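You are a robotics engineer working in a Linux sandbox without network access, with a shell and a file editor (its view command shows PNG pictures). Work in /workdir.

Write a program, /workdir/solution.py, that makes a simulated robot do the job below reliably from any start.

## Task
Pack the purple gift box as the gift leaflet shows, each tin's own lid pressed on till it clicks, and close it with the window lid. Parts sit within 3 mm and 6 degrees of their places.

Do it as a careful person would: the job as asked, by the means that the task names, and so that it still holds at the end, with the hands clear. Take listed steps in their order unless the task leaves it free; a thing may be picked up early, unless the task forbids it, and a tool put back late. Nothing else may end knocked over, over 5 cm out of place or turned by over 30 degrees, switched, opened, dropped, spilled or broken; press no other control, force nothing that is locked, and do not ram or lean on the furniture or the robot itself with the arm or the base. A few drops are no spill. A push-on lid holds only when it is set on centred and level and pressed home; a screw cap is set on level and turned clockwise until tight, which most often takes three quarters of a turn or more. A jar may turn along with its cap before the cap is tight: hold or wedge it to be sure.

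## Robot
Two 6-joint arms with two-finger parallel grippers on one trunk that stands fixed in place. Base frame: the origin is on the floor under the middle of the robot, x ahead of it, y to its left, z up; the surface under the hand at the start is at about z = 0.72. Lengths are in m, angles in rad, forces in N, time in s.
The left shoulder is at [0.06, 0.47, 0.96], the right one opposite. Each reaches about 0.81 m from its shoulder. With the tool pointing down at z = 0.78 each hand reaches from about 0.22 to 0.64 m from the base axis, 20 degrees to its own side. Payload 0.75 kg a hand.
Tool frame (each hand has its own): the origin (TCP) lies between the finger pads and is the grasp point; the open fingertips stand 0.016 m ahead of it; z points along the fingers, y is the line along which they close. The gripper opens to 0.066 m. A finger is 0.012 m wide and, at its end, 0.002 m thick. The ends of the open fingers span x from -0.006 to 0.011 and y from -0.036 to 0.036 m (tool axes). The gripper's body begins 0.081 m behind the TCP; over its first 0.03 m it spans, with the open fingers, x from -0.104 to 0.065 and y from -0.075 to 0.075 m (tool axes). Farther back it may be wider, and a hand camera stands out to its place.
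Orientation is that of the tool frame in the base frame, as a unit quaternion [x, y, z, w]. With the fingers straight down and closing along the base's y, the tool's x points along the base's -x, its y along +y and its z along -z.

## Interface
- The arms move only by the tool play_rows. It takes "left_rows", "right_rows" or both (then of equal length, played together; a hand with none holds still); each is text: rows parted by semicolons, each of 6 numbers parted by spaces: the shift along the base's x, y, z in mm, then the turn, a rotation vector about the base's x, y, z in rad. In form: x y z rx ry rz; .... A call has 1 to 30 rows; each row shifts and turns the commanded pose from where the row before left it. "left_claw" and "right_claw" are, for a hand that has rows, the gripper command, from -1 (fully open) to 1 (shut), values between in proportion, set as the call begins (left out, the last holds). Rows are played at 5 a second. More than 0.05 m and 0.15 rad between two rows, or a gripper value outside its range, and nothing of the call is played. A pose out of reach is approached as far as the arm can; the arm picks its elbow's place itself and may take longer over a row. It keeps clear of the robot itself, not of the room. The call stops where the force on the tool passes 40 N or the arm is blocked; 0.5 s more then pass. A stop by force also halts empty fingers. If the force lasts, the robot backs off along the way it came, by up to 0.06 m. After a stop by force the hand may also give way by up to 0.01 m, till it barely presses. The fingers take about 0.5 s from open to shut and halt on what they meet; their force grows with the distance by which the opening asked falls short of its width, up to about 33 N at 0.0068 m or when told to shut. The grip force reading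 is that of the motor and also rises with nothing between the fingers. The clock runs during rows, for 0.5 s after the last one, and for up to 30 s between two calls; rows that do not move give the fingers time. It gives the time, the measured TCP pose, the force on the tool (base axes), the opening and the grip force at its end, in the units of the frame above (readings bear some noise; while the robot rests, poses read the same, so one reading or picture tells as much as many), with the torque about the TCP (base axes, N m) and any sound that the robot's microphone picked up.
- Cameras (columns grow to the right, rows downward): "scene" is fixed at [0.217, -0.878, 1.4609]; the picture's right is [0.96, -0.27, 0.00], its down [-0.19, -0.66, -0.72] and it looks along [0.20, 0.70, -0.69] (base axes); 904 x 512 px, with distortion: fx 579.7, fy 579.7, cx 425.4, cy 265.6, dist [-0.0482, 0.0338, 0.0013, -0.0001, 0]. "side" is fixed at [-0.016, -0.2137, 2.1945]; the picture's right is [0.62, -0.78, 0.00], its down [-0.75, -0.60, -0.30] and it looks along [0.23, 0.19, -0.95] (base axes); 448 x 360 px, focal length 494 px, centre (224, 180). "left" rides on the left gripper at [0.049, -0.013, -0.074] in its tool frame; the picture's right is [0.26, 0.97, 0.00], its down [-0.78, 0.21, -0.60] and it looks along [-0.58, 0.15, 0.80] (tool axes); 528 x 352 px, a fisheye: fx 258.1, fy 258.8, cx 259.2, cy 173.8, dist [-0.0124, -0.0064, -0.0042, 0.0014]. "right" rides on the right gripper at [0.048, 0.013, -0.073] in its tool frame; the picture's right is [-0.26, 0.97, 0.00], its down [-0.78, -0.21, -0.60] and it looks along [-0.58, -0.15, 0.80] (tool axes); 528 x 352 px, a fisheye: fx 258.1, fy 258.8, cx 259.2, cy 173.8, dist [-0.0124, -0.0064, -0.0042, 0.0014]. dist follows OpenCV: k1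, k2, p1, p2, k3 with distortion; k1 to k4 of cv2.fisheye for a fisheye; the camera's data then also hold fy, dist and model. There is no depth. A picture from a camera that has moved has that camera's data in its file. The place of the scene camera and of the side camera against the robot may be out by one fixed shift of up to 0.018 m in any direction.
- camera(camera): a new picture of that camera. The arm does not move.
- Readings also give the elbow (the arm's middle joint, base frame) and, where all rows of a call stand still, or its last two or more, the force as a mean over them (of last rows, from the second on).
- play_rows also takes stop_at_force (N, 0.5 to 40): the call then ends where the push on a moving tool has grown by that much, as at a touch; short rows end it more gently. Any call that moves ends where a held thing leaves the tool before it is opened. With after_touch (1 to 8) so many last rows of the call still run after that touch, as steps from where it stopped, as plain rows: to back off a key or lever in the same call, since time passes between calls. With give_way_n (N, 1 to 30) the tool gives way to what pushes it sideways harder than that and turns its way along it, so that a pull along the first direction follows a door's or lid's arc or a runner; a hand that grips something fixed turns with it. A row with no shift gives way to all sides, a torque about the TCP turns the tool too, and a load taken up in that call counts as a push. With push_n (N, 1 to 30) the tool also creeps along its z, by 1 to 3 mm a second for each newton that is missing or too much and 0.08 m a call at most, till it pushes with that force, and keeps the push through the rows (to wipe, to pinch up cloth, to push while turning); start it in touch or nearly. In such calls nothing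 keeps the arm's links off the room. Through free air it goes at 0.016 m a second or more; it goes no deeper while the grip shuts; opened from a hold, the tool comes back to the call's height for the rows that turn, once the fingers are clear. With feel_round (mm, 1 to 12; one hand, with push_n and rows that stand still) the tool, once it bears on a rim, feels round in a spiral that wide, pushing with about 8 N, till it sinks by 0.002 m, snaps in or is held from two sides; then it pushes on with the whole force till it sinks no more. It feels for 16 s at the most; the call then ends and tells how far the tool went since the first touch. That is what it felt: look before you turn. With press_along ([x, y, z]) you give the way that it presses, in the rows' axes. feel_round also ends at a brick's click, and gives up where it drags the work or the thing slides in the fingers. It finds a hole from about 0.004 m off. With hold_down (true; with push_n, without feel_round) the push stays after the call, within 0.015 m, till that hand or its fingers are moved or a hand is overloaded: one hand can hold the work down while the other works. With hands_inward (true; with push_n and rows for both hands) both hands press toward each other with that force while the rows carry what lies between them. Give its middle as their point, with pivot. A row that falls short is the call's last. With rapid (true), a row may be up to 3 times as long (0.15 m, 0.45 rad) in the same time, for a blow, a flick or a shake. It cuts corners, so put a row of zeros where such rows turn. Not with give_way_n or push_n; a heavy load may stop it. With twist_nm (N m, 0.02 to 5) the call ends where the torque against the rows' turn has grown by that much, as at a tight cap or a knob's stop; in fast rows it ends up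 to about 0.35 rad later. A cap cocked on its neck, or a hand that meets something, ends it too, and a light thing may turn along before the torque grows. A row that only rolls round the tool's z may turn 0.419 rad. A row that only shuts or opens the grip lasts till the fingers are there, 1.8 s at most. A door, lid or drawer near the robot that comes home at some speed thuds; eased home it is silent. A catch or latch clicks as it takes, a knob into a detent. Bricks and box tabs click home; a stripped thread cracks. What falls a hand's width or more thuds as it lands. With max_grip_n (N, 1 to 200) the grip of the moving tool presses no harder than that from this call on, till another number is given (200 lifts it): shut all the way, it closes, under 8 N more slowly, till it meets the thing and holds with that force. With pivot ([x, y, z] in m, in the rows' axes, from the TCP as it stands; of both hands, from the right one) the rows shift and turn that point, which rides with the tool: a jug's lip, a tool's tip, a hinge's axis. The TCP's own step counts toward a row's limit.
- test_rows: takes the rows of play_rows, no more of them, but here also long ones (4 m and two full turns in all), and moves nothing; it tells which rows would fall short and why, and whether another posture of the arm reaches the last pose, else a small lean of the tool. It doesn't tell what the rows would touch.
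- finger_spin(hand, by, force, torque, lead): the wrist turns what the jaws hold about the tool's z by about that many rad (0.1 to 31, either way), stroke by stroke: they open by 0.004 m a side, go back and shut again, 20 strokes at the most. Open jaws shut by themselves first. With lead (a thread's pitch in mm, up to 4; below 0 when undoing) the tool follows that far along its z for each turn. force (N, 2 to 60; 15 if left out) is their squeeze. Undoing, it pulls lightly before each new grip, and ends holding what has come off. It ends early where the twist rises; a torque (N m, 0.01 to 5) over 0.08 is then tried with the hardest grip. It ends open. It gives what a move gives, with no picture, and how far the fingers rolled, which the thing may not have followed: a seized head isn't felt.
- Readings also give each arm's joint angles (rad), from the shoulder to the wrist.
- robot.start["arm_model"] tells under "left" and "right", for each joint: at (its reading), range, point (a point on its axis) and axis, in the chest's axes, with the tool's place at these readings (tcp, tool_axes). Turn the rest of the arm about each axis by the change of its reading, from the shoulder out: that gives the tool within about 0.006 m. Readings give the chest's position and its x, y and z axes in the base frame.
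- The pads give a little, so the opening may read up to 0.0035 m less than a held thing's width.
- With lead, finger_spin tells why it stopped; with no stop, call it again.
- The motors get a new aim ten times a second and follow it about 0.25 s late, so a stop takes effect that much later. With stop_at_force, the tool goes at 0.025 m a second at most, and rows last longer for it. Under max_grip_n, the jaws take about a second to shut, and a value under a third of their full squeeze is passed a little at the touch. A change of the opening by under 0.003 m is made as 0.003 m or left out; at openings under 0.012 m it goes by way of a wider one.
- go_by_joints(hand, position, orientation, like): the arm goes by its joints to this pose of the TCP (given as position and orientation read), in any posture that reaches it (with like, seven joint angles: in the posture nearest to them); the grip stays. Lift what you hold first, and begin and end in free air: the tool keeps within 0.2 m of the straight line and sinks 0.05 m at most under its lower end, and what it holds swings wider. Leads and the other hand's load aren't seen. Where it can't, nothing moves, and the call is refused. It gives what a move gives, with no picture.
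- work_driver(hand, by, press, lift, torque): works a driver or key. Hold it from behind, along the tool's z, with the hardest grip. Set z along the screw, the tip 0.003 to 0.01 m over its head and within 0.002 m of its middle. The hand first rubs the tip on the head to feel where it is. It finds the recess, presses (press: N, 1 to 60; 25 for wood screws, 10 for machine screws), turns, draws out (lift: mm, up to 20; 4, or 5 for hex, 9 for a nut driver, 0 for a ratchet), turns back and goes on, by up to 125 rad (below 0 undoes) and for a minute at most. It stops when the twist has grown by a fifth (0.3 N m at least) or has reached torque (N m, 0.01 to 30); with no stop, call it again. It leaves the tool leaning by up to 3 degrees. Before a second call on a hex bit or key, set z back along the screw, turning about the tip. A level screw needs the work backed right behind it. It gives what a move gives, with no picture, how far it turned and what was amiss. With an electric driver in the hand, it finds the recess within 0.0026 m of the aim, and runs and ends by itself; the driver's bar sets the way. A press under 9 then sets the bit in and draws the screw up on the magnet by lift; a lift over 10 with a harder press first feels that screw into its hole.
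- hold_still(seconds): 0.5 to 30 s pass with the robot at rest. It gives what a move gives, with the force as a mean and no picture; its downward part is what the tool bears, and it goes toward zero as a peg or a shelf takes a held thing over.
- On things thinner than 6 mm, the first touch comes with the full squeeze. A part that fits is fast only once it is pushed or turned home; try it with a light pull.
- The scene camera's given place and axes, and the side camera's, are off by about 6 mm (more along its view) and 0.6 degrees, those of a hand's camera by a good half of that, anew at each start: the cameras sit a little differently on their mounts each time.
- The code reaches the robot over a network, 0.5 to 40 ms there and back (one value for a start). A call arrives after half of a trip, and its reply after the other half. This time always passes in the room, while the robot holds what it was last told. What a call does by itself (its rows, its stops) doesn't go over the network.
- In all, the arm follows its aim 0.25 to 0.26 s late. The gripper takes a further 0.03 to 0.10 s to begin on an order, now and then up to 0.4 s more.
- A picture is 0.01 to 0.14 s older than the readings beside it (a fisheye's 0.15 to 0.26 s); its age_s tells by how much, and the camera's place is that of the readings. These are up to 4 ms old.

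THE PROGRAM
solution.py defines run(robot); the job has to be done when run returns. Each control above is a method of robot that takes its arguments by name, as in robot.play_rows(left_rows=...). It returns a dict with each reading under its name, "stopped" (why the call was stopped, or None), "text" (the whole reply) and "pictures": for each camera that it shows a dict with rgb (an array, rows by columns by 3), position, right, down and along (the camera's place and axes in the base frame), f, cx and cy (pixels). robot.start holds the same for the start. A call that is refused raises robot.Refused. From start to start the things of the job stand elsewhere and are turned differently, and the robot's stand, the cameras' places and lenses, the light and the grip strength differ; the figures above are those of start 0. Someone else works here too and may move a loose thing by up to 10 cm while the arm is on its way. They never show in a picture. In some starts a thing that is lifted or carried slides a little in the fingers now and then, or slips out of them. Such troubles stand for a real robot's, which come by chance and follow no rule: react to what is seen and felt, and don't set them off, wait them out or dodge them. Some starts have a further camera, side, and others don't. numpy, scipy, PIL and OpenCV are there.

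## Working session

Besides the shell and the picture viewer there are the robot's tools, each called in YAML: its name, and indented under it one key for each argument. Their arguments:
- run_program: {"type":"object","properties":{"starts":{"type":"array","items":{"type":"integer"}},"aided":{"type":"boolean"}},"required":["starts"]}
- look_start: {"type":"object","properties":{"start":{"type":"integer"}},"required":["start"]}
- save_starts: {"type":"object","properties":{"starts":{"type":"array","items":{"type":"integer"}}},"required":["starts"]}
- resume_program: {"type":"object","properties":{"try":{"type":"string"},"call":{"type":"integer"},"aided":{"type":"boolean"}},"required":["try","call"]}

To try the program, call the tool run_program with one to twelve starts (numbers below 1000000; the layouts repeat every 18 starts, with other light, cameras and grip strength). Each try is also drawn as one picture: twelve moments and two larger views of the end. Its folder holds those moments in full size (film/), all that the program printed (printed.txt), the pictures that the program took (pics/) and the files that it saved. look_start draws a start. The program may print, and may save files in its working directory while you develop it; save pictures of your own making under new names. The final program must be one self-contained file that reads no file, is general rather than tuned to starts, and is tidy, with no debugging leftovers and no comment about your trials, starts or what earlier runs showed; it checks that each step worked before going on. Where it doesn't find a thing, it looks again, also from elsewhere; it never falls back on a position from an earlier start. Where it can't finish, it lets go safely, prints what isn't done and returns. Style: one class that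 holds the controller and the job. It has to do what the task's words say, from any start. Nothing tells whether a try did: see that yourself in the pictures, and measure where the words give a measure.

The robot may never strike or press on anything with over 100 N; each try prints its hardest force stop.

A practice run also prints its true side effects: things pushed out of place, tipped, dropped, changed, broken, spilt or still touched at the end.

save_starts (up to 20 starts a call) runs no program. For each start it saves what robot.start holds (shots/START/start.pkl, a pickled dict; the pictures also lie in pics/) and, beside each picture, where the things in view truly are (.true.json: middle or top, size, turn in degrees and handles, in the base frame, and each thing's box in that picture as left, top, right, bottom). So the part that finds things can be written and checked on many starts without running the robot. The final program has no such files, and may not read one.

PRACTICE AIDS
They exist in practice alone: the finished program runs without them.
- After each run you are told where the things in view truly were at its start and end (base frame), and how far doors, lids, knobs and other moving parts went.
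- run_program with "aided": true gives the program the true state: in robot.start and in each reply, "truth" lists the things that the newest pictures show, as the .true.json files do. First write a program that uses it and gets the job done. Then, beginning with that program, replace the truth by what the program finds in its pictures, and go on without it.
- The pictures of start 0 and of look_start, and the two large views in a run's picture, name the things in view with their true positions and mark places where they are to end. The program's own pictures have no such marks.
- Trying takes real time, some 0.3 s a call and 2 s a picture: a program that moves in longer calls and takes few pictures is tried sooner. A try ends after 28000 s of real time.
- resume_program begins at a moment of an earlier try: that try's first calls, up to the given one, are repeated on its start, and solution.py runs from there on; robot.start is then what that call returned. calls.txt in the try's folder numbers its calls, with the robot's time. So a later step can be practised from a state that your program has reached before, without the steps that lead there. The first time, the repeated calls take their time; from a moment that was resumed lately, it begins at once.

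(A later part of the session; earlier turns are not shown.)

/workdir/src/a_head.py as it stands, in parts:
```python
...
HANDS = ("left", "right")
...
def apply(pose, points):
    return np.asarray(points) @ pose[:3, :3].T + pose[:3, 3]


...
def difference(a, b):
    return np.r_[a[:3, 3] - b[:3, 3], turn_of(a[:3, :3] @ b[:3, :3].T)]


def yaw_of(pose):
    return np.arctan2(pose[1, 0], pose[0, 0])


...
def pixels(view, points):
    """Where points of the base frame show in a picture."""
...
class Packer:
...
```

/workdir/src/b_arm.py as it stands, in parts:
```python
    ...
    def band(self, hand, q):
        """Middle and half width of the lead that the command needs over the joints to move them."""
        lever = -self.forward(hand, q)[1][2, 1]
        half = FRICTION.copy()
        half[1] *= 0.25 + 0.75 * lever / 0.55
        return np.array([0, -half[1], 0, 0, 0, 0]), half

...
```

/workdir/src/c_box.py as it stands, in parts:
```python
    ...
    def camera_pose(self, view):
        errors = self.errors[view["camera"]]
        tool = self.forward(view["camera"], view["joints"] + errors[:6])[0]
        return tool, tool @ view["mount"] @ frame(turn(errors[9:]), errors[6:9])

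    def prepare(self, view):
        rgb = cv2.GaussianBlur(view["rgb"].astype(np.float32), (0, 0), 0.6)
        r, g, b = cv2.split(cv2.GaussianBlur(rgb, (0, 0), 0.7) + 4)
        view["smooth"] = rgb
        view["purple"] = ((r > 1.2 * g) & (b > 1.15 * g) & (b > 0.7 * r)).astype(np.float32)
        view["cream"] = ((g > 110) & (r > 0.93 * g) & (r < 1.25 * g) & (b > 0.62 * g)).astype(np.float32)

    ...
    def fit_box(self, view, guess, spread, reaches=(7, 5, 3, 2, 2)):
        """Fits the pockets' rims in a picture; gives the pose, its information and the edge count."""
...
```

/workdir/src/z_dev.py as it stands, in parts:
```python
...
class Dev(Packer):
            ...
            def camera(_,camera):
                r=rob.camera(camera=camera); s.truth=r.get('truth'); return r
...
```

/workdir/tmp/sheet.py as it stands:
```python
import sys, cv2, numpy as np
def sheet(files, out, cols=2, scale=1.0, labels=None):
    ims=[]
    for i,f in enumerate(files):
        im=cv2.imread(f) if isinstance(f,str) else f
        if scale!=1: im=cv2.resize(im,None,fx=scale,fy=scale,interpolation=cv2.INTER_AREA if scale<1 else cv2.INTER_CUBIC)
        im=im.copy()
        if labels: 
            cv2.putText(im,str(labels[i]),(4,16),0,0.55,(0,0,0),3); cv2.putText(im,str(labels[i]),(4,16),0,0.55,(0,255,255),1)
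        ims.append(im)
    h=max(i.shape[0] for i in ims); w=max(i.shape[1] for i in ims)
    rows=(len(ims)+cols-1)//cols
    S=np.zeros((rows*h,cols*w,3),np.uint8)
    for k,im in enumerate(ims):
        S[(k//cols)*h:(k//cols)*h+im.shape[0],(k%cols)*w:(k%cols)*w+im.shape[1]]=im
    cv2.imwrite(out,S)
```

```bash
cd /workdir && cat > tmp/off.py <<'EOF'
"""offline helper: load a run's log into a Packer"""
import pickle, glob, sys, numpy as np, cv2
sys.path.insert(0,'/workdir/tmp')
from sheet import sheet
src=''.join(open(f).read() for f in sorted(glob.glob('/workdir/src/[a-m]_*.py')))
exec(compile(src,'packer','exec'),globals())
np.set_printoptions(precision=2,suppress=True,linewidth=200)
class R: pass
def load(run):
    L=pickle.load(open(glob.glob(f'/workdir/runs/{run}/log.pkl')[0],'rb'))
    r=R(); r.start=L['start']; s=Packer(r); s.note=lambda *a:None
    s.errors={k:v.copy() for k,v in L['errors'].items()}
    return s,L
def view(s,L,i,repose=True):
    v=dict(L['pics'][i])
    if repose and v['camera'] in HANDS: v['tool'],v['pose']=s.camera_pose(v)
    s.prepare(v); return v
def bgr(v): return np.ascontiguousarray(v['rgb'][...,::-1])
def draw(im,v,pts,col=(0,255,0),k=1,closed=True,dots=False):
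    uv=(pixels(v,pts)+0.5)*k-0.5
    if dots:
        for p in uv: cv2.circle(im,tuple((p*16).astype(int)),16,col,-1,cv2.LINE_AA,4)
    else: cv2.polylines(im,[(uv*16).astype(np.int32)],closed,col,1,cv2.LINE_AA,4)
EOF
cat > tmp/a1.py <<'EOF'
from off import *
for run in ('007_start5','007_start0','007_start16'):
    s,L=load(run); print(run)
    for i,p in enumerate(L['pics']):
        if p['tag']!='calib': continue
        v=view(s,L,i)
        pose,info,n=s.fit_box(v,L['pics'][-1]['box'],[0.02]*3+[0.05]*3,(9,7,5,3,2,2))
        s.box_places=[np.array([*L['pics'][-1]['box'][:2,3],yaw_of(L['pics'][-1]['box'])])]
        print(i,v['camera'],n,difference(pose,L['pics'][-1]['box'])*1000,'q',v['joints'], 'sd',np.sqrt(np.diag(np.linalg.inv(info)))*600)
    print([ (t['centre'],t['yaw']) for t in L['pics'][0]['truth'] if 'box' in t['name']],L['pics'][-1]['box'][:2,3]*1000,np.degrees(yaw_of(L['pics'][-1]['box'])))
EOF
cd tmp && python3 a1.py
```

```text
007_start5
0 right 315 [ 0.81  0.08 -1.12  1.26  1.78  2.12] q [ 0.88  0.96  0.48  0.03  1.6  -0.01] sd [0.1  0.1  0.28 2.7  3.35 1.05]
1 right 297 [ 0.47  0.12  0.12  3.77  4.73 -5.07] q [0.82 0.97 0.63 0.16 1.56 1.26] sd [0.07 0.06 0.18 2.19 2.84 0.86]
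2 right 298 [-0.02 -0.24 -0.35  2.81  1.57 -1.48] q [0.73 0.87 1.   0.4  0.9  2.29] sd [0.05 0.06 0.15 2.45 3.2  0.77]
3 right 304 [-0.08 -1.14  0.44 -5.18  1.4   0.94] q [0.95 0.96 0.56 0.   1.59 1.55] sd [0.1  0.06 0.2  2.41 2.99 1.05]
4 right 307 [-0.36  0.69 -0.18  1.91  1.34  1.41] q [ 0.94  0.86  1.01 -0.08  0.89  0.44] sd [0.08 0.06 0.12 1.42 1.57 0.86]
5 right 339 [-0.91 -0.29 -0.17  0.02  3.54  2.15] q [ 0.89  1.09  0.5   0.01  1.74 -0.12] sd [0.1  0.12 0.2  1.83 1.96 0.88]
6 right 315 [ 2.45  2.76  3.43 10.36 -5.98  4.16] q [ 0.88  1.08  0.34  0.04  1.71 -1.26] sd [0.06 0.1  0.21 2.44 2.78 0.9 ]
7 right 301 [-0.13 -0.64 -0.37 -3.69  1.56 10.34] q [ 0.94  0.94  0.67 -0.1   1.37 -2.51] sd [0.05 0.06 0.23 2.95 5.03 0.77]
8 right 284 [ 0.11  0.59  1.    3.29  3.3  -1.38] q [ 1.09  0.95  0.85 -0.43  1.08 -1.91] sd [0.05 0.05 0.15 2.34 3.16 0.78]
9 right 289 [-1.19 -0.16 -0.8   2.92  6.86 -2.78] q [ 0.79  1.06  0.59  0.22  1.28 -0.73] sd [0.05 0.1  0.15 1.5  1.91 0.86]
25 left 281 [ 0.03 -0.97 -0.23  1.    3.5  -3.03] q [-0.77  0.73  0.93 -0.    1.38 -0.  ] sd [0.08 0.08 0.23 3.07 3.56 1.15]
26 left 289 [ 0.19  0.06 -0.   -1.07 -3.95 -1.13] q [-0.82  1.03  0.53  0.09  1.67  1.17] sd [0.06 0.06 0.19 3.14 3.87 0.79]
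27 left 255 [-0.37  0.04  0.36 -1.21  1.7  -4.08] q [-0.91  0.6   1.54  0.45  0.72  2.04] sd [0.05 0.05 0.14 2.19 3.84 0.77]
28 left 319 [-0.61  0.26  0.53  2.21  5.25  3.66] q [-0.66  0.98  0.55 -0.13  1.66  1.48] sd [0.07 0.08 0.23 2.55 3.23 0.95]
29 left 260 [-0.06  0.13 -0.23 -3.31  3.08 -1.78] q [-0.68  0.59  1.51 -0.26  0.71  0.44] sd [0.07 0.09 0.14 1.69 1.85 1.01]
30 left 247 [ 0.28  0.52  0.23  1.13 -2.75  2.35] q [-0.73  1.06  0.58 -0.07  1.73 -0.28] sd [0.06 0.05 0.15 2.22 2.83 0.84]
31 left 280 [-0.15 -0.36 -0.49 -0.01  0.82  2.47] q [-0.76  1.02  0.54 -0.03  1.63 -1.39] sd [0.06 0.06 0.18 2.47 3.12 0.85]
32 left 298 [-0.27 -0.15 -0.39 -2.39  3.12  4.65] q [-0.69  0.78  0.91 -0.17  1.35 -2.61] sd [0.06 0.07 0.24 3.65 5.26 0.87]
33 left 286 [ 0.24 -0.63  0.23 -6.6   1.3  -2.12] q [-0.5   0.68  1.39 -0.65  0.93 -1.8 ] sd [0.05 0.06 0.15 2.66 2.96 0.81]
34 left 264 [ 0.53  0.67  0.16  2.44 -4.56 -3.28] q [-0.83  0.78  1.12  0.14  1.1  -0.93] sd [0.07 0.05 0.12 1.99 2.06 0.96]
[([0.483, 0.055, 0.73], -93.0)] [486.29  49.97] -93.84883518921029
007_start0
0 right 338 [ 0.1   0.01 -0.43 -0.63 -0.2   3.36] q [ 0.85  0.53  1.26  0.03  1.26 -0.02] sd [0.08 0.08 0.26 3.01 3.4  0.97]
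1 right 290 [-0.18  0.34  0.07 -1.75 -2.24 -2.61] q [0.82 0.88 0.81 0.07 1.47 1.22] sd [0.06 0.06 0.18 2.81 3.52 0.79]
2 right 304 [ 0.39 -0.08 -0.29 -1.33 -3.61 -2.82] q [0.72 0.5  1.7  0.47 0.62 2.04] sd [0.05 0.06 0.17 2.75 3.54 0.74]
3 right 332 [ 0.08 -0.11  0.1  -0.46  2.02 -0.14] q [ 0.96  0.78  0.93 -0.08  1.41  1.51] sd [0.07 0.07 0.2  2.52 2.92 0.9 ]
4 right 321 [ 0.08 -0.47  0.15 -3.68 -1.39  0.04] q [ 0.96  0.49  1.69 -0.25  0.6   0.51] sd [0.08 0.06 0.12 1.46 1.58 0.87]
5 right 268 [-0.26  0.09  0.24  1.48  1.64  0.9 ] q [ 0.9   1.09  0.53 -0.09  1.71 -0.17] sd [0.05 0.05 0.14 2.2  3.12 0.75]
6 right 308 [-0.21 -0.24  0.21 -2.   -3.41  0.93] q [ 0.87  0.84  0.9  -0.04  1.42 -1.34] sd [0.06 0.06 0.2  2.48 3.25 0.86]
7 right 349 [-0.06  0.08 -0.1  -0.04 -2.77  0.9 ] q [ 0.96  0.56  1.3  -0.2   1.09 -2.49] sd [0.06 0.07 0.19 3.14 4.22 0.76]
8 right 293 [-0.09  0.06  0.1  -1.61  1.88 -1.  ] q [ 1.15  0.57  1.63 -0.66  0.8  -1.68] sd [0.05 0.05 0.14 2.39 3.17 0.76]
9 right 261 [ 0.38  0.19  0.04  0.47 -1.19 -3.01] q [ 0.78  0.63  1.39  0.15  0.91 -0.89] sd [0.05 0.1  0.16 1.8  2.35 1.03]
25 left 331 [ 0.58 -0.78  0.3   0.81  3.13 -1.29] q [-0.97  0.84  0.74  0.    1.47 -0.  ] sd [0.08 0.08 0.24 2.66 2.97 0.97]
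26 left 317 [-0.23  0.32  0.31  3.53  0.36 -2.86] q [-1.02  1.04  0.52  0.16  1.67  1.27] sd [0.05 0.07 0.17 2.38 2.83 0.78]
27 left 295 [ 0.08 -0.36  0.1   0.9   0.25  0.03] q [-1.12  0.74  1.28  0.46  0.83  2.23] sd [0.05 0.05 0.13 2.09 3.1  0.7 ]
28 left 328 [-0.79  0.14  0.19  2.14  2.52 -0.32] q [-0.89  0.96  0.57 -0.05  1.64  1.58] sd [0.07 0.1  0.24 2.4  2.86 0.92]
29 left 272 [ 0.53  0.11 -0.54 -3.6  -3.22  3.91] q [-0.9   0.73  1.25 -0.16  0.83  0.52] sd [0.06 0.1  0.14 1.57 1.84 0.97]
30 left 248 [-0.1   0.34  0.13  2.75  3.73  3.7 ] q [-0.95  1.06  0.57  0.01  1.74 -0.16] sd [0.1  0.07 0.21 2.08 2.99 0.9 ]
31 left 285 [ 0.27 -0.28 -0.34  0.96 -1.11  1.72] q [-0.98  1.05  0.5   0.05  1.64 -1.28] sd [0.07 0.06 0.16 2.22 2.98 0.86]
32 left 294 [ 0.35  0.24 -0.05 -1.1   5.62  5.39] q [-0.91  1.    0.49 -0.09  1.54 -2.51] sd [0.07 0.07 0.25 3.89 5.31 0.92]
33 left 278 [-0.49 -0.1   0.42 -4.03 -1.85 -1.74] q [-0.74  0.8   1.16 -0.53  0.99 -1.78] sd [0.06 0.06 0.16 3.05 3.3  0.87]
34 left 293 [-0.1   0.27  0.03  3.33  0.77 -5.72] q [-1.05  1.    0.71  0.2   1.29 -0.78] sd [0.07 0.05 0.11 1.76 1.78 0.88]
[([0.42, -0.05, 0.73], -90.0)] [423.64 -54.84] -90.82053177833069
007_start16
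0 right 337 [ 0.01  0.4   0.26 -0.56  2.22  0.85] q [ 0.59  0.92  0.57  0.02  1.55 -0.01] sd [0.1  0.08 0.27 3.27 2.66 1.04]
1 right 235 [ 0.04 -0.24 -0.25  1.18 -3.16 -0.41] q [0.53 1.02 0.54 0.15 1.62 1.26] sd [0.07 0.06 0.21 3.23 3.08 0.94]
2 right 286 [ 0.37  0.41  0.05 -0.56  4.16 -0.36] q [0.44 0.77 1.2  0.44 0.82 2.23] sd [0.06 0.06 0.15 3.02 2.88 0.84]
3 right 269 [ 0.44 -0.48 -0.1   0.36 -4.23  0.13] q [ 0.66  0.96  0.58 -0.02  1.58  1.51] sd [0.1  0.07 0.24 3.08 2.83 1.02]
4 right 293 [-0.39  0.23 -0.18  1.42 -0.42  1.59] q [ 0.65  0.75  1.2  -0.12  0.81  0.45] sd [0.11 0.06 0.16 1.97 1.55 1.03]
5 right 312 [-0.18 -0.75  0.05 -2.81  1.4  -0.03] q [ 0.59  1.08  0.54  0.01  1.73 -0.18] sd [0.11 0.08 0.2  2.3  1.94 0.95]
6 right 344 [ 0.76  0.24  0.36  1.82 -1.54  2.96] q [ 0.57  1.06  0.39  0.04  1.67 -1.31] sd [0.07 0.08 0.2  2.85 2.34 0.97]
7 right 261 [-0.25  0.13 -0.1   1.45 -0.12  0.65] q [ 0.65  1.    0.56 -0.1   1.45 -2.55] sd [0.07 0.07 0.26 4.66 4.27 0.95]
8 right 268 [-0.4  -0.44  0.1   2.61 -4.04 -0.65] q [ 0.81  0.8   1.15 -0.49  0.95 -1.86] sd [0.06 0.06 0.17 3.29 2.83 0.9 ]
9 right 302 [-0.08  0.31 -0.12  1.19  3.09 -0.37] q [ 0.5   1.07  0.57  0.21  1.3  -0.78] sd [0.06 0.08 0.13 1.97 1.61 0.95]
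25 left 324 [ 0.03  0.07  0.13  0.67  4.6  -1.39] q [-0.82  0.91  0.6  -0.    1.53 -0.  ] sd [0.33 0.27 0.44 2.69 2.45 1.27]
26 left 192 [-0.13  0.22  0.19  0.55 -0.7  -1.51] q [-0.85  1.06  0.46  0.09  1.68  1.29] sd [0.28 0.3  0.38 3.71 2.46 1.52]
27 left 213 [-0.49 -0.05 -1.4  -1.31  0.09 -1.94] q [-0.92  1.14  0.5   0.29  1.14  2.46] sd [0.07 0.08 0.21 3.15 3.39 1.03]
28 left 308 [ 0.67  1.18  0.68 -0.01 -1.41  2.28] q [-0.74  0.95  0.58 -0.14  1.6   1.58] sd [0.18 0.31 0.36 2.57 2.45 1.44]
29 left 278 [ 0.07  0.42  0.15 -1.87  1.08  0.93] q [-0.75  1.05  0.6  -0.19  1.09  0.44] sd [0.13 0.16 0.18 2.11 1.67 1.  ]
30 left 227 [-0.73  0.12  0.14 -0.62  0.42 -1.32] q [-0.79  1.07  0.55 -0.07  1.73 -0.16] sd [0.42 0.33 0.4  2.8  2.49 1.38]
31 left 223 [ 1.56 -0.22  2.38 -2.47 -2.89  3.98] q [-0.82  1.04  0.5  -0.03  1.61 -1.28] sd [0.28 0.19 0.36 3.16 2.67 1.32]Traceback (most recent call last):
  File "/workdir/tmp/a1.py", line 9, in <module>
    print(i,v['camera'],n,difference(pose,L['pics'][-1]['box'])*1000,'q',v['joints'], 'sd',np.sqrt(np.diag(np.linalg.inv(info)))*600)
                                                                                                           ~~~~~~~~~~~~~^^^^^^
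    ainv = _umath_linalg.inv(a, signature=signature)
    raise LinAlgError("Singular matrix")
numpy.linalg.LinAlgError: Singular matrix
```

```bash
cd /workdir/tmp && cat > a2.py <<'EOF'
from off import *
for run in ('007_start5','007_start16'):
    s,L=load(run); print(run)
    for h in HANDS:
        ps=[(i,p) for i,p in enumerate(L['pics']) if p['camera']==h]
        m0=ps[-1][1]['mount']
        for i,p in ps[:12]: print(i,h,difference(p['mount'],m0)*1000)
s,L=load('007_start5')
print(L['start']['text'][:1500])
import json
print(open(glob.glob('/workdir/runs/007_start5/pics/*right*.json')[6]).read())
EOF
python3 a2.py; grep -n "" /workdir/runs/007_start5/calls.txt | sed -n 1,20p | cut -c1-200
```

```text
007_start5
25 left [ 0.38  0.07  0.08 -0.31 -2.92  2.03]
26 left [ 0.22  0.06  0.08 -2.24 -4.35 -0.18]
27 left [-0.12  0.13  0.11 -2.79 -0.79 -0.34]
28 left [ 0.25 -0.23  0.2  -2.12 -2.84  0.11]
29 left [ 0.11  0.39  0.2  -0.17 -3.62  0.64]
30 left [ 0.12  0.25  0.09 -0.39 -0.68  0.08]
31 left [ 0.05 -0.04  0.16  0.11  1.39 -1.1 ]
32 left [ 0.24  0.58  0.15 -2.13  1.3   1.45]
33 left [ 0.14  0.09  0.31 -1.2  -1.17  0.26]
34 left [ 0.15  0.15 -0.12 -0.48 -1.07  0.05]
35 left [ 0.23  0.19  0.32  0.6  -1.74  0.64]
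36 left [ 0.16  0.19  0.19  0.97 -2.88  0.16]
0 right [-0.26 -0.05  0.23 -0.15  3.06 -0.65]
1 right [-0.18 -0.21 -0.09 -1.89  0.96 -1.11]
2 right [-0.52 -0.41  0.1  -2.76 -1.67 -1.82]
3 right [-0.57 -0.09  0.04 -0.71 -0.03 -1.09]
4 right [-0.4   0.08  0.07 -0.98  2.38 -1.43]
5 right [-0.26  0.11  0.22 -0.66  3.19 -0.07]
6 right [-0.2  -0.13 -0.03 -3.12  1.4  -1.14]
7 right [-0.28  0.24  0.46 -4.19 -0.47 -1.55]
8 right [-0.31  0.05  0.19 -2.98  2.41 -1.12]
9 right [-0.48 -0.09  0.15 -1.56  3.37 -1.41]
10 right [-0.22 -0.18  0.07 -0.13  3.35 -2.44]
11 right [-0.35 -0.23  0.22 -0.86  2.17 -0.43]
007_start16
25 left [-0.14 -0.21  0.02  0.84 -1.33  0.97]
26 left [ 0.16 -0.08  0.37 -0.73 -3.57  0.34]
27 left [-0.35 -0.17  0.23 -1.16 -1.07 -1.34]
28 left [-0.08 -0.25  0.12 -2.92 -1.63 -0.9 ]
29 left [ 0.14  0.19 -0.07  1.08 -1.4   0.62]
30 left [ 0.27 -0.33  0.05 -1.91 -1.85  0.7 ]
31 left [-0.12 -0.15  0.11 -0.92 -1.31  0.05]
32 left [ 0.04 -0.04  0.14 -0.96  0.19 -1.21]
33 left [-0.11  0.05  0.01 -1.03 -0.67 -0.57]
34 left [ 0.16 -0.48  0.05 -0.75 -2.12  1.03]
35 left [ 0.04 -0.02  0.03  0.13 -0.63  1.16]
36 left [ 0.05 -0.26  0.31  0.13 -1.16 -0.15]
0 right [-0.3   0.07  0.13  2.25  0.38  1.25]
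1 right [-0.07 -0.2   0.2   1.75 -2.65 -1.32]
2 right [-0.29 -0.07 -0.06  0.26 -2.07 -0.51]
3 right [-0.31 -0.06  0.26  2.59 -1.43 -0.36]
4 right [-0.18 -0.14 -0.05  0.45 -0.65 -0.35]
5 right [-0.04 -0.21  0.25  0.48 -0.41 -0.01]
6 right [-0.18 -0.42  0.18 -1.05 -0.26 -0.2 ]
7 right [-0.41  0.11  0.14  0.77 -1.07  0.6 ]
8 right [-0.01 -0.03  0.14  0.38 -2.41 -1.75]
9 right [-0.37 -0.01  0.11  0.28 -0.34 -0.38]
10 right [-0.04 -0.07  0.23 -0.22 -1.99  0.88]
11 right [ 0.02 -0.1   0.21  0.43 -0.37  0.42]
clock: 0.0
left_position: [0.3026, 0.3762, 1.0306]
left_orientation: [0.0, 1.0, 0.002, -0.003]
left_force: [-0.7, -1.0, -0.8]
left_ft_torque: [-0.01, -0.05, 0.0]
left_opening: 0.0659
left_grasp_force: 0.1
left_joint angles: [0.37, -0.316, 0.0, 1.998, -0.002, 1.468, 0.368]
left_elbow: [0.026, 0.4831, 1.264]
right_position: [0.2879, 0.0259, 0.9579]
right_orientation: [0.0, 1.0, -0.009, -0.003]
right_force: [-0.1, 1.0, -0.6]
right_ft_torque: [-0.04, -0.04, -0.03]
right_opening: 0.0659
right_grasp_force: 0.0
right_joint angles: [1.14, 0.763, 0.0, 0.735, 0.0, 1.663, 1.138]
right_elbow: [0.1649, -0.2429, 1.1358]
chest position: [0.0, -0.0, 0.96]
chest axes: [[1.0, 0.0, 0.0], [0.0, 1.0, 0.0], [0.0, 0.0, 1.0]]
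{"position": [0.4896, -0.4078, 0.9749], "right": [0.2131, 0.9738, 0.0798], "down": [0.707, -0.21, 0.6753], "along": [0.6744, -0.0874, -0.7332], "f": 258.1, "cx": 259.2, "cy": 173.8, "fy": 258.8, "dist": [-0.0124, -0.0064, -0.0042, 0.0014], "model": "fisheye", "age_s": 0.239}
1:1 1.2 s go_by_joints
2:2 2.1 s play_rows
3:3 4.8 s play_rows
4:4 4.8 s camera
5:5 8.0 s play_rows
6:6 8.0 s camera
7:7 12.4 s play_rows
8:8 12.4 s camera
9:9 15.7 s play_rows
10:10 15.7 s camera
11:11 20.1 s play_rows
12:12 20.1 s camera
13:13 22.5 s play_rows
14:14 22.5 s camera
15:15 25.3 s play_rows
16:16 25.3 s camera
17:17 28.3 s play_rows
18:18 28.3 s camera
19:19 30.4 s play_rows
20:20 30.4 s camera
```

```bash
cd /workdir/tmp && cat > a3.py <<'EOF'
from off import *
for run in ('007_start5','007_start0'):
    s,L=load(run); print(run, s.links['right']['crook'], s.links['right']['lengths'],s.links['right']['limits'].T)
    for k,(h,q0,aim,q,ok,rd,o) in enumerate(L['moves'][:50:1]):
        if k>24: break
        mid,half=s.band(h,q)
        print(k,h,'t%.1f'%rd['clock'],'q',q,'dq',np.sign(q-q0).astype(int),'lead',((aim-q)*1000).round(0),'half',(half[1]*1000).round(0))
EOF
python3 a3.py
```

```text
007_start5 0.1960552217083953 [0.31 0.3  0.2 ] [[-3.05 -1.82  0.03 -3.05 -1.83 -3.05]
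 [ 3.05  1.22  3.11  3.05  2.2   3.05]]
0 right t2.1 q [ 1.14  0.76  0.74 -0.    1.66  1.14] dq [-1  1  1 -1  1 -1] lead [ -44. -259.  332.   -0. -110.  -44.] half 18.0
1 right t4.8 q [ 0.88  0.96  0.48  0.03  1.6  -0.01] dq [-1  1 -1  1 -1 -1] lead [ 10. -19.  53. -32. -41.   6.] half 19.0
2 right t8.0 q [0.82 0.97 0.63 0.16 1.56 1.26] dq [-1  1  1  1 -1  1] lead [ -5.  24. -27.   4.  20.   0.] half 19.0
3 right t12.4 q [0.73 0.87 1.   0.4  0.9  2.29] dq [-1 -1  1  1 -1  1] lead [-13. -33.  25.  67. -25. -58.] half 20.0
4 right t15.7 q [0.95 0.96 0.56 0.   1.59 1.55] dq [ 1  1 -1 -1  1 -1] lead [ -3.  17. -10.  11.   2. -12.] half 19.0
5 right t20.1 q [ 0.94  0.86  1.01 -0.08  0.89  0.44] dq [-1 -1  1 -1 -1 -1] lead [  3. -23. -11. -31.   7.  22.] half 20.0
6 right t22.5 q [ 0.89  1.09  0.5   0.01  1.74 -0.12] dq [-1  1 -1  1  1 -1] lead [  6.  -1.  22. -30. -27.   3.] half 18.0
7 right t25.3 q [ 0.88  1.08  0.34  0.04  1.71 -1.26] dq [-1 -1 -1  1 -1 -1] lead [   3. -113.  245.  -18. -181.   -4.] half 19.0
8 right t28.3 q [ 0.94  0.94  0.67 -0.1   1.37 -2.51] dq [ 1 -1  1 -1 -1 -1] lead [  -3.  -91.  126.   12. -118.   -2.] half 19.0
9 right t30.4 q [ 1.09  0.95  0.85 -0.43  1.08 -1.91] dq [ 1  1  1 -1 -1  1] lead [   2.  -33.  105.  -38. -116.   50.] half 20.0
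10 right t35.2 q [ 0.79  1.06  0.59  0.22  1.28 -0.73] dq [-1  1 -1  1  1  1] lead [  8. -21.  57. -29. -66.  14.] half 20.0
11 right t39.0 q [0.72 0.03 2.06 0.06 0.89 0.01] dq [-1 -1  1 -1 -1  1] lead [ 17.   3.  19. -48. -36.  49.] half 13.0
12 right t41.1 q [0.49 0.54 1.33 0.03 1.15 0.07] dq [-1  1 -1 -1  1  1] lead [  2.  18.  -1. -31. -19.  20.] half 17.0
13 right t43.2 q [0.09 0.44 1.47 0.05 1.1  0.04] dq [-1 -1  1  1 -1 -1] lead [  3. -22.  22. -29. -29.  19.] half 17.0
14 right t45.6 q [ 0.16 -0.26  2.37  0.06  0.89  0.04] dq [ 1 -1  1  1 -1 -1] lead [ 13.  23.  15. -37. -48.  30.] half 11.0
15 right t48.1 q [0.38 0.59 1.62 0.04 0.91 0.04] dq [ 1  1 -1 -1  1  1] lead [ 15.  39. -28. -37.  -3.  32.] half 16.0
16 right t50.7 q [0.19 0.46 1.82 0.05 0.83 0.04] dq [-1 -1  1  1 -1  1] lead [  6.  30.  -3. -38. -16.  31.] half 15.0
17 right t53.6 q [0.27 0.95 0.9  0.04 1.27 0.06] dq [ 1  1 -1 -1  1  1] lead [ 11.  30. -27. -32.  -0.  16.] half 19.0
18 right t56.9 q [0.68 0.9  1.03 0.05 1.18 0.03] dq [ 1 -1  1  1 -1 -1] lead [ 10.  25.  -9. -32.  -7.  21.] half 18.0
19 right t59.5 q [0.78 0.81 1.21 0.04 1.1  0.05] dq [ 1 -1  1 -1 -1  1] lead [ 11.  26.  -0. -31. -21.  20.] half 18.0
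20 right t63.2 q [0.43 1.21 0.53 0.06 0.88 0.02] dq [-1  1 -1  1 -1 -1] lead [  9.   8.  13. -42. -31.  34.] half 22.0
21 right t67.9 q [0.53 0.2  2.21 0.05 0.7  0.03] dq [ 1 -1  1 -1 -1  1] lead [ 18.  42.   2. -47. -31.  53.] half 13.0
22 right t70.9 q [-0.01 -0.24  2.1   0.03  1.27  0.06] dq [-1 -1 -1 -1  1  1] lead [ 20.  -0.  27. -30. -40.  33.] half 11.0
23 right t72.2 q [-0.01 -0.24  2.1   0.03  1.27  0.06] dq [ 1 -1  1 -1 -1  1] lead [ 20.   2.  26. -30. -40.  33.] half 11.0
24 right t73.5 q [-0.   -0.24  2.1   0.03  1.28  0.06] dq [ 1  1 -1  1  1  1] lead [ 19.   1.  27. -31. -46.  31.] half 11.0
007_start0 0.19581344599258932 [0.31 0.3  0.2 ] [[-3.05 -1.82  0.03 -3.05 -1.83 -3.05]
 [ 3.05  1.22  3.11  3.05  2.2   3.05]]
0 right t2.4 q [ 1.1   0.54  1.   -0.    1.62  1.1 ] dq [ 1 -1  1 -1 -1  1] lead [ -52. -211.  224.    0.  -44.  -53.] half 17.0
1 right t5.1 q [ 0.85  0.53  1.26  0.03  1.26 -0.02] dq [-1 -1  1  1 -1 -1] lead [  8. -13.  22. -30. -30.  18.] half 17.0
2 right t8.4 q [0.82 0.88 0.81 0.07 1.47 1.22] dq [-1  1 -1  1  1  1] lead [ -3.  33. -42.   1.  22.   7.] half 18.0
3 right t12.5 q [0.72 0.5  1.7  0.47 0.62 2.04] dq [-1 -1  1  1 -1  1] lead [-17. -16.   6.  70. -11. -72.] half 17.0
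4 right t16.2 q [ 0.96  0.78  0.93 -0.08  1.41  1.51] dq [ 1  1 -1 -1  1 -1] lead [ -1.  26. -32.   8.  22.  -7.] half 18.0
5 right t20.2 q [ 0.96  0.49  1.69 -0.25  0.6   0.51] dq [-1 -1  1 -1 -1 -1] lead [  6. -16.   2. -45. -12.  40.] half 17.0
6 right t23.1 q [ 0.9   1.09  0.53 -0.09  1.71 -0.17] dq [-1  1 -1  1  1 -1] lead [  5.   7.   5. -25. -17.   8.] half 18.0
7 right t26.2 q [ 0.87  0.84  0.9  -0.04  1.42 -1.34] dq [-1 -1  1  1 -1 -1] lead [  3. -71.  83. -19. -90.  13.] half 18.0
8 right t31.0 q [ 0.96  0.56  1.3  -0.2   1.09 -2.49] dq [ 1 -1  1 -1 -1 -1] lead [ -4. -51.  55.  10. -78. -12.] half 18.0
9 right t33.5 q [ 1.15  0.57  1.63 -0.66  0.8  -1.68] dq [ 1  1  1 -1 -1  1] lead [  0.  -8.  39. -59. -69.  66.] half 17.0
10 right t38.7 q [ 0.78  0.63  1.39  0.15  0.91 -0.89] dq [-1  1 -1  1  1  1] lead [  5.   5.  18. -25. -51.  20.] half 18.0
11 right t41.5 q [ 0.73  0.08  2.02 -0.03  0.89 -0.04] dq [-1 -1  1 -1 -1  1] lead [  9.  -6.  15. -38. -31.  40.] half 14.0
12 right t43.7 q [ 0.47  0.55  1.33 -0.05  1.15 -0.01] dq [-1  1 -1 -1  1  1] lead [  8.  19.  -9. -29. -11.  27.] half 17.0
13 right t45.9 q [ 0.1   0.46  1.46 -0.03  1.1  -0.02] dq [-1 -1  1  1 -1 -1] lead [  6. -22.   9. -30. -23.  24.] half 17.0
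14 right t48.3 q [ 0.16 -0.22  2.34 -0.03  0.9  -0.04] dq [ 1 -1  1 -1 -1 -1] lead [ 20.   5.  23. -40. -45.  45.] half 11.0
15 right t50.3 q [ 0.2   0.4   1.95 -0.04  0.77 -0.  ] dq [ 1  1 -1 -1 -1  1] lead [ 12.  35.  -3. -41. -25.  35.] half 14.0
16 right t52.9 q [-0.08  0.1   2.43 -0.03  0.58 -0.05] dq [-1 -1  1  1 -1 -1] lead [ 13.  49.   3. -46. -41.  54.] half 11.0
17 right t55.9 q [ 0.14  0.7   1.44 -0.05  0.99  0.01] dq [ 1  1 -1 -1  1  1] lead [ 13.  25. -14. -31. -12.  28.] half 17.0
18 right t59.2 q [ 0.57  0.6   1.63 -0.03  0.89 -0.03] dq [ 1 -1  1  1 -1 -1] lead [ 14.  25.   3. -35. -29.  35.] half 16.0
19 right t61.8 q [ 0.75  0.45  1.91 -0.04  0.75 -0.02] dq [ 1 -1  1 -1 -1  1] lead [ 16.  35.  -2. -40. -25.  44.] half 14.0
20 right t65.2 q [ 0.41  1.01  0.9  -0.05  1.06  0.  ] dq [-1  1 -1 -1  1  1] lead [  5.  27. -22. -26.  -1.  20.] half 19.0
21 right t69.4 q [ 0.74  0.13  2.3  -0.02  0.68 -0.06] dq [ 1 -1  1  1 -1 -1] lead [ 21.  45.   7. -43. -43.  53.] half 12.0
22 right t72.6 q [ 0.01 -0.22  2.1  -0.05  1.25  0.01] dq [-1 -1 -1 -1  1  1] lead [  9.  -5.  13. -30. -27.  27.] half 11.0
23 right t73.9 q [ 0.01 -0.22  2.1  -0.05  1.25  0.01] dq [-1 -1  1 -1 -1  1] lead [ 11.  -3.  12. -30. -27.  27.] half 11.0
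24 right t75.3 q [ 0.01 -0.22  2.1  -0.05  1.25  0.01] dq [0 0 0 0 0 0] lead [ 11.  -3.  12. -30. -27.  27.] half 11.0
```

```bash
cd /workdir/tmp && cat > a4.py <<'EOF'
from off import *
s,L=load('007_start0')
ids=[i for i,p in enumerate(L['pics']) if p['tag']=='fingers' and p['camera']=='right']+[i for i,p in enumerate(L['pics']) if p['tag']=='lid'][:2]
ims=[]
for i in ids:
    v=view(s,L,i); im=bgr(v)
    if v['tag']=='fingers':
        w=v['opening']/2
        for sg in(-1,1):
            draw(im,v,apply(v['tool'],[[-.006,sg*w,.016],[.006,sg*w,.016],[.006,sg*w,-.01],[-.006,sg*w,-.01]]),(0,0,255))
    ims.append(im)
sheet(ims,'a.png',3,1.0,[f"{i} {L['pics'][i]['opening']}" for i in ids])
EOF
python3 a4.py
```

```text
(no output)
```

View /workdir/tmp/a.png

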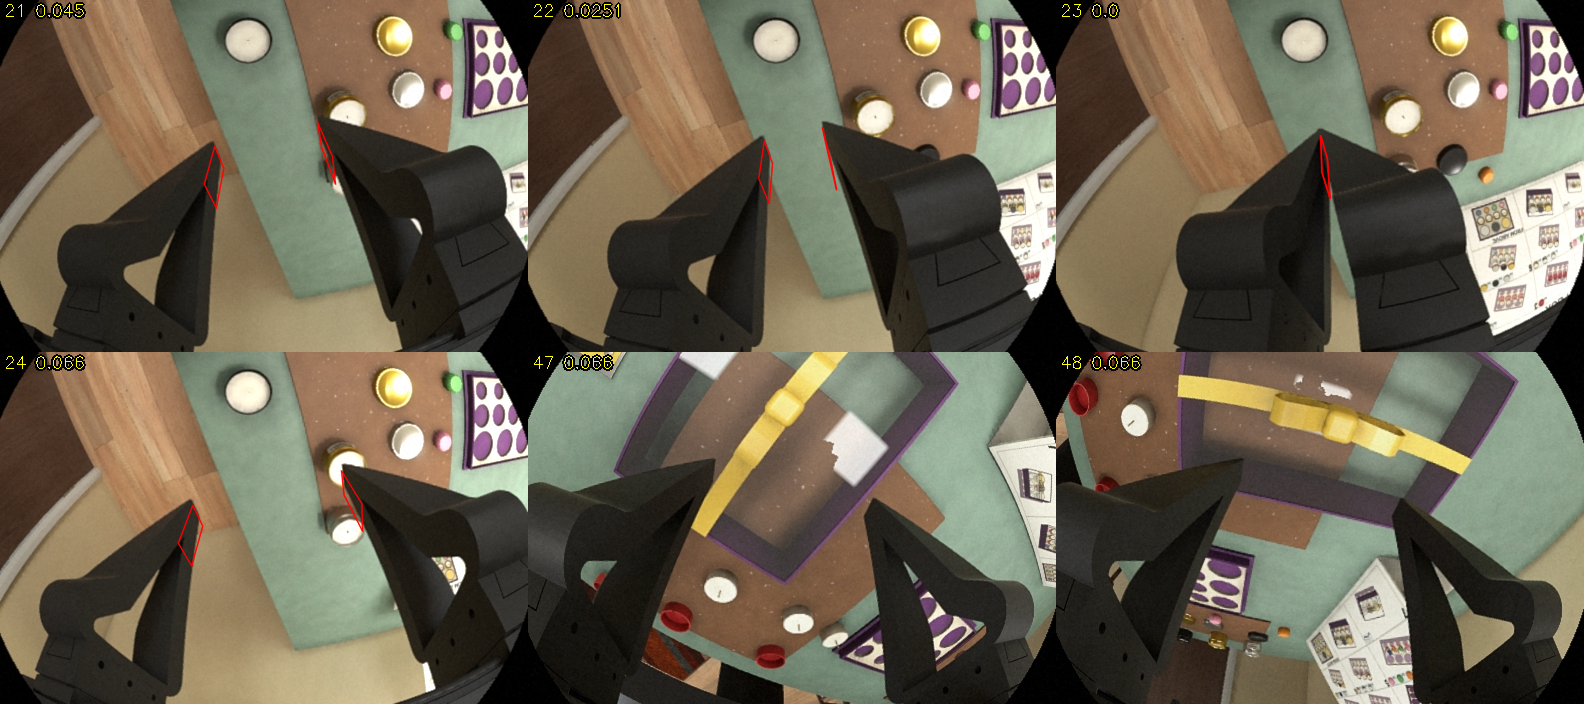

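```bash
cd /workdir/tmp && cat > a3.py <<'EOF'
from off import *
for run in ('007_start5','007_start16'):
    s,L=load(run); print(run)
    for k,(h,q0,aim,q,ok,rd,o) in enumerate(L['moves']):
        if h!='left': continue
        mid,half=s.band(h,q)
        print(k,'t%.1f'%rd['clock'],'q',q,'dq',np.sign(q-q0).astype(int),'lead',((aim-q)*1000).round(0),'half',(half[1]*1000).round(0), 'F',rd['left_force'])
EOF
python3 a3.py | cut -c1-170 | awk 'NR<26 || (NR>32 && NR<45)'; grep -a "!!" ../runs/007_start*/log.txt | cut -c1-400
```

```text
007_start5
27 t80.1 q [-0.77  0.73  0.93 -0.    1.38 -0.  ] dq [-1  1 -1  1  1  1] lead [ -5.  -0. -13.   3.  10.   0.] half 18.0 F [-13.7, 13.9, -2.3]
28 t83.2 q [-0.82  1.03  0.53  0.09  1.67  1.17] dq [-1  1 -1  1  1  1] lead [-8. -9.  5. 12. -9.  3.] half 19.0 F [-17.0, 18.1, -2.3]
29 t87.6 q [-0.91  0.6   1.54  0.45  0.72  2.04] dq [-1 -1  1  1 -1  1] lead [-10. -45.  13.  34. -20. -22.] half 18.0 F [8.4, -11.8, -4.3]
30 t91.9 q [-0.66  0.98  0.55 -0.13  1.66  1.48] dq [ 1  1 -1 -1  1 -1] lead [ -6. -10.   5.  11. -11.  -8.] half 19.0 F [-19.9, 13.4, -3.1]
31 t96.3 q [-0.68  0.59  1.51 -0.26  0.71  0.44] dq [-1 -1  1 -1 -1 -1] lead [ -4. -39.  -1.   7.  -1. -11.] half 18.0 F [11.6, -8.8, -3.0]
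32 t99.0 q [-0.73  1.06  0.58 -0.07  1.73 -0.28] dq [-1  1 -1  1  1 -1] lead [ -4.  11. -39.  -3.  27.  -1.] half 18.0 F [-19.6, 17.1, -1.2]
33 t101.8 q [-0.76  1.02  0.54 -0.03  1.63 -1.39] dq [-1 -1 -1  1 -1 -1] lead [ -1. -37. -24. -11.   4.  -6.] half 19.0 F [5.7, -5.4, -4.1]
34 t104.8 q [-0.69  0.78  0.91 -0.17  1.35 -2.61] dq [ 1 -1  1 -1 -1 -1] lead [ -1. -60.  32.  -9. -36.   2.] half 19.0 F [13.1, -10.2, 0.0]
35 t107.0 q [-0.5   0.68  1.39 -0.65  0.93 -1.8 ] dq [ 1 -1  1 -1 -1  1] lead [  5. -45.  20. -31. -22.  29.] half 18.0 F [13.8, -8.1, -2.4]
36 t111.0 q [-0.83  0.78  1.12  0.14  1.1  -0.93] dq [-1  1 -1  1  1  1] lead [ -2.   5. -23. -10.   9.  12.] half 18.0 F [-11.3, 12.7, 0.8]
37 t113.9 q [-0.7   0.08  2.   -0.06  0.99 -0.08] dq [ 1 -1  1 -1 -1  1] lead [ -2. -21.   5.  -2.  -3.   6.] half 13.0 F [8.8, -7.6, -0.6]
38 t116.0 q [-0.44  0.53  1.34 -0.04  1.23 -0.08] dq [ 1  1 -1  1  1 -1] lead [ -1.   5. -13.  -1.   1.  -2.] half 17.0 F [-12.7, 6.4, -2.0]
39 t118.1 q [-0.07  0.45  1.48 -0.05  1.15 -0.09] dq [ 1 -1  1 -1 -1 -1] lead [  7. -41.   7.  -3.   3.   6.] half 16.0 F [15.5, -2.2, -1.0]
40 t120.5 q [-0.14 -0.24  2.37 -0.05  0.94 -0.09] dq [-1 -1  1 -1 -1  1] lead [  7. -13.   2.   2.  -2.  14.] half 11.0 F [10.0, 1.1, 0.4]
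41 t122.2 q [-0.05  0.11  2.52 -0.04  0.55 -0.08] dq [ 1  1  1  1 -1  1] lead [  6.  24.   5.  -3. -13.   9.] half 10.0 F [3.6, -1.1, 4.8]
42 t124.5 q [ 0.09  0.31  2.16 -0.05  0.72 -0.08] dq [ 1  1 -1 -1  1 -1] lead [ 0. 12. -0. -2. -7.  2.] half 12.0 F [-2.3, -0.7, 4.5]
43 t127.1 q [-0.29  0.17  2.44 -0.04  0.56 -0.08] dq [-1 -1  1  1 -1  1] lead [-10.  16.  -2.  -4.   2.  -5.] half 11.0 F [3.6, -0.1, 5.5]
44 t129.2 q [-0.24  0.29  2.17 -0.05  0.73 -0.09] dq [ 1  1 -1 -1  1 -1] lead [ 1.  4.  6. -2. -2.  4.] half 12.0 F [2.1, -1.3, 4.8]
45 t131.5 q [-0.52  0.23  2.34 -0.04  0.61 -0.07] dq [-1 -1  1  1 -1  1] lead [-8.  8.  2. -1.  3. -6.] half 11.0 F [2.9, -2.5, 5.5]
46 t133.7 q [-0.43  0.33  2.1  -0.04  0.76 -0.1 ] dq [ 1  1 -1 -1  1 -1] lead [ 0. 16. -7. -6. -0.  8.] half 13.0 F [0.8, 0.7, 4.3]
47 t135.8 q [-0.68  0.38  2.07 -0.05  0.74 -0.07] dq [-1  1 -1 -1 -1  1] lead [ 1. 15. -6. -1.  1.  2.] half 13.0 F [2.1, -1.2, 5.0]
48 t137.9 q [-0.59  0.52  1.78 -0.05  0.9  -0.08] dq [ 1  1 -1  1  1 -1] lead [ -6.   0.  -4.   4.   3. -10.] half 15.0 F [0.2, 1.1, 4.1]
49 t143.3 q [-0.18  0.62  1.31  0.11  1.14  2.16] dq [ 1  1 -1  1  1  1] lead [ -2. -11.  11.  14. -26.  -8.] half 17.0 F [-14.4, 2.2, -1.1]
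50 t147.2 q [ 0.    0.7   1.16 -0.25  1.26  1.26] dq [ 1  1 -1 -1  1 -1] lead [ -4.  -7.  -1.   9.  -7. -12.] half 18.0 F [-17.5, -2.4, -1.8]
58 t168.1 q [ 0.04 -0.3   2.17 -0.06  1.29 -0.07] dq [ 1 -1  1 -1 -1  1] lead [-3. -3.  0. -2. -3. -1.] half 11.0 F [8.9, 1.3, 0.7]
007_start16
27 t79.4 q [-0.82  0.91  0.6  -0.    1.53 -0.  ] dq [-1  1 -1 -1  1 -1] lead [ -2.  27. -69.   3.  37.   3.] half 19.0 F [-15.1, 16.2, -3.3]
28 t82.4 q [-0.85  1.06  0.46  0.09  1.68  1.29] dq [-1  1 -1  1  1  1] lead [ -7. -13.  10.  17. -13.   1.] half 19.0 F [-14.7, 17.6, -1.6]
29 t87.4 q [-0.92  1.14  0.5   0.29  1.14  2.46] dq [-1  1  1  1 -1  1] lead [ -5. -45.  65.  19. -55. -20.] half 21.0 F [5.3, -6.4, 2.0]
30 t91.6 q [-0.74  0.95  0.58 -0.14  1.6   1.58] dq [ 1 -1  1 -1  1 -1] lead [ -2. -61.  24.  13. -14.  -7.] half 19.0 F [18.1, -16.7, 0.0]
31 t94.5 q [-0.75  1.05  0.6  -0.19  1.09  0.44] dq [-1  1  1 -1 -1 -1] lead [ -5.  14. -42.   9.  27. -13.] half 21.0 F [4.6, -3.9, 3.9]
32 t97.5 q [-0.79  1.07  0.55 -0.07  1.73 -0.16] dq [-1  1 -1  1  1 -1] lead [ -3.  18. -49.   3.  30.  -5.] half 18.0 F [-11.4, 11.0, 0.3]
33 t100.3 q [-0.82  1.04  0.5  -0.03  1.61 -1.28] dq [-1 -1 -1  1 -1 -1] lead [  2. -47.  -6. -11.  -2.   4.] half 19.0 F [12.6, -12.4, -0.9]
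34 t103.4 q [-0.76  1.01  0.48 -0.15  1.52 -2.52] dq [ 1 -1 -1 -1 -1 -1] lead [  5. -91.  73. -10. -65.   6.] half 19.0 F [2.0, -2.9, -4.4]
35 t105.4 q [-0.63  1.08  0.59 -0.52  1.18 -1.99] dq [ 1  1  1 -1 -1  1] lead [  6. -13.  29. -28. -30.  27.] half 20.0 F [3.5, -3.0, 4.5]
36 t110.6 q [-0.87  1.06  0.59  0.12  1.31 -0.75] dq [-1 -1 -1  1  1  1] lead [ -0.   6. -32.  -6.  21.  15.] half 20.0 F [-13.9, 16.2, 0.0]
../runs/007_start0/log.txt:[2] !! stopped in row 1 (right hand): the force on the tool changed by as much as was asked; the commanded pose now lies on the row's line, as far along as the tool got ["stopped in row 1 (right hand): the force on the tool changed by as much as was asked; the commanded pose now lies on the row's line, as far along as the tool got"]
../runs/007_start16/log.txt:[2] !! stopped in row 1 (right hand): the force on the tool changed by as much as was asked; the commanded pose now lies on the row's line, as far along as the tool got ["stopped in row 1 (right hand): the force on the tool changed by as much as was asked; the commanded pose now lies on the row's line, as far along as the tool got"]
../runs/007_start5/log.txt:[2] !! stopped in row 1 (right hand): the force on the tool changed by as much as was asked; the commanded pose now lies on the row's line, as far along as the tool got ["stopped in row 1 (right hand): the force on the tool changed by as much as was asked; the commanded pose now lies on the row's line, as far along as the tool got"]
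```

```bash
cd /workdir
cd tmp && cat > a5.py <<'EOF'
from off import *
s,L=load('007_start0')
ims=[];lab=[]
for i,p in enumerate(L['pics']):
    if not p['tag'].startswith('close'): continue
    v=view(s,L,i); name=p['tag'][6:]
    ts=[t for t in p['truth'] if t['name']==name]
    t=min(ts,key=lambda t:np.linalg.norm(np.array(t['centre'])-v['tool'][:3,3]))
    c=np.array(t['centre']); uv=pixels(v,c[None])[0].astype(int)
    k=3; im=cv2.resize(bgr(v),None,fx=k,fy=k,interpolation=cv2.INTER_CUBIC)
    im=cv2.copyMakeBorder(im,300,300,300,300,0)
    ims.append(im[uv[1]*k+300-195:uv[1]*k+300+195,uv[0]*k+300-195:uv[0]*k+300+195]); lab.append(f'{i} {name}')
    print(i,t)
sheet(ims[:12],'a.png',4,1.0,lab)
EOF
python3 a5.py | cut -c1-220 | head -9
```

```text
14 {'name': 'gold gift candle', 'centre': [0.443, -0.395, 0.745], 'size': [0.056, 0.056, 0.039], 'yaw': -90.0, 'tilt': 0, 'foot_top_z': [0.726, 0.765]}
15 {'name': 'black gift candle', 'centre': [0.319, -0.49, 0.739], 'size': [0.056, 0.056, 0.039], 'yaw': -24.0, 'tilt': 0, 'foot_top_z': [0.72, 0.759]}
16 {'name': 'silver gift candle', 'centre': [0.548, -0.405, 0.745], 'size': [0.056, 0.056, 0.039], 'yaw': 174.0, 'tilt': 0, 'foot_top_z': [0.726, 0.765]}
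17 {'name': 'pink wax melt', 'centre': [0.441, -0.225, 0.735], 'size': [0.03, 0.03, 0.019], 'yaw': 0.0, 'tilt': 0, 'foot_top_z': [0.726, 0.745]}
18 {'name': 'green wax melt', 'centre': [0.35, -0.199, 0.735], 'size': [0.03, 0.03, 0.019], 'yaw': -180.0, 'tilt': 0, 'foot_top_z': [0.726, 0.745]}
19 {'name': 'orange wax melt', 'centre': [0.611, -0.232, 0.73], 'size': [0.03, 0.03, 0.019], 'yaw': 97.0, 'tilt': 0, 'foot_top_z': [0.72, 0.739]}
20 {'name': 'blue match tube', 'centre': [0.271, -0.274, 0.747], 'size': [0.03, 0.03, 0.042], 'yaw': -26.0, 'tilt': 0, 'foot_top_z': [0.726, 0.768]}
39 {'name': 'red tea light cup', 'centre': [0.244, 0.38, 0.734], 'size': [0.041, 0.041, 0.017], 'yaw': 129.0, 'tilt': 17, 'foot_top_z': [0.717, 0.75]}
40 {'name': 'tea light refill', 'centre': [0.386, 0.367, 0.74], 'size': [0.036, 0.036, 0.028], 'yaw': -26.0, 'tilt': 0, 'foot_top_z': [0.726, 0.754]}
```

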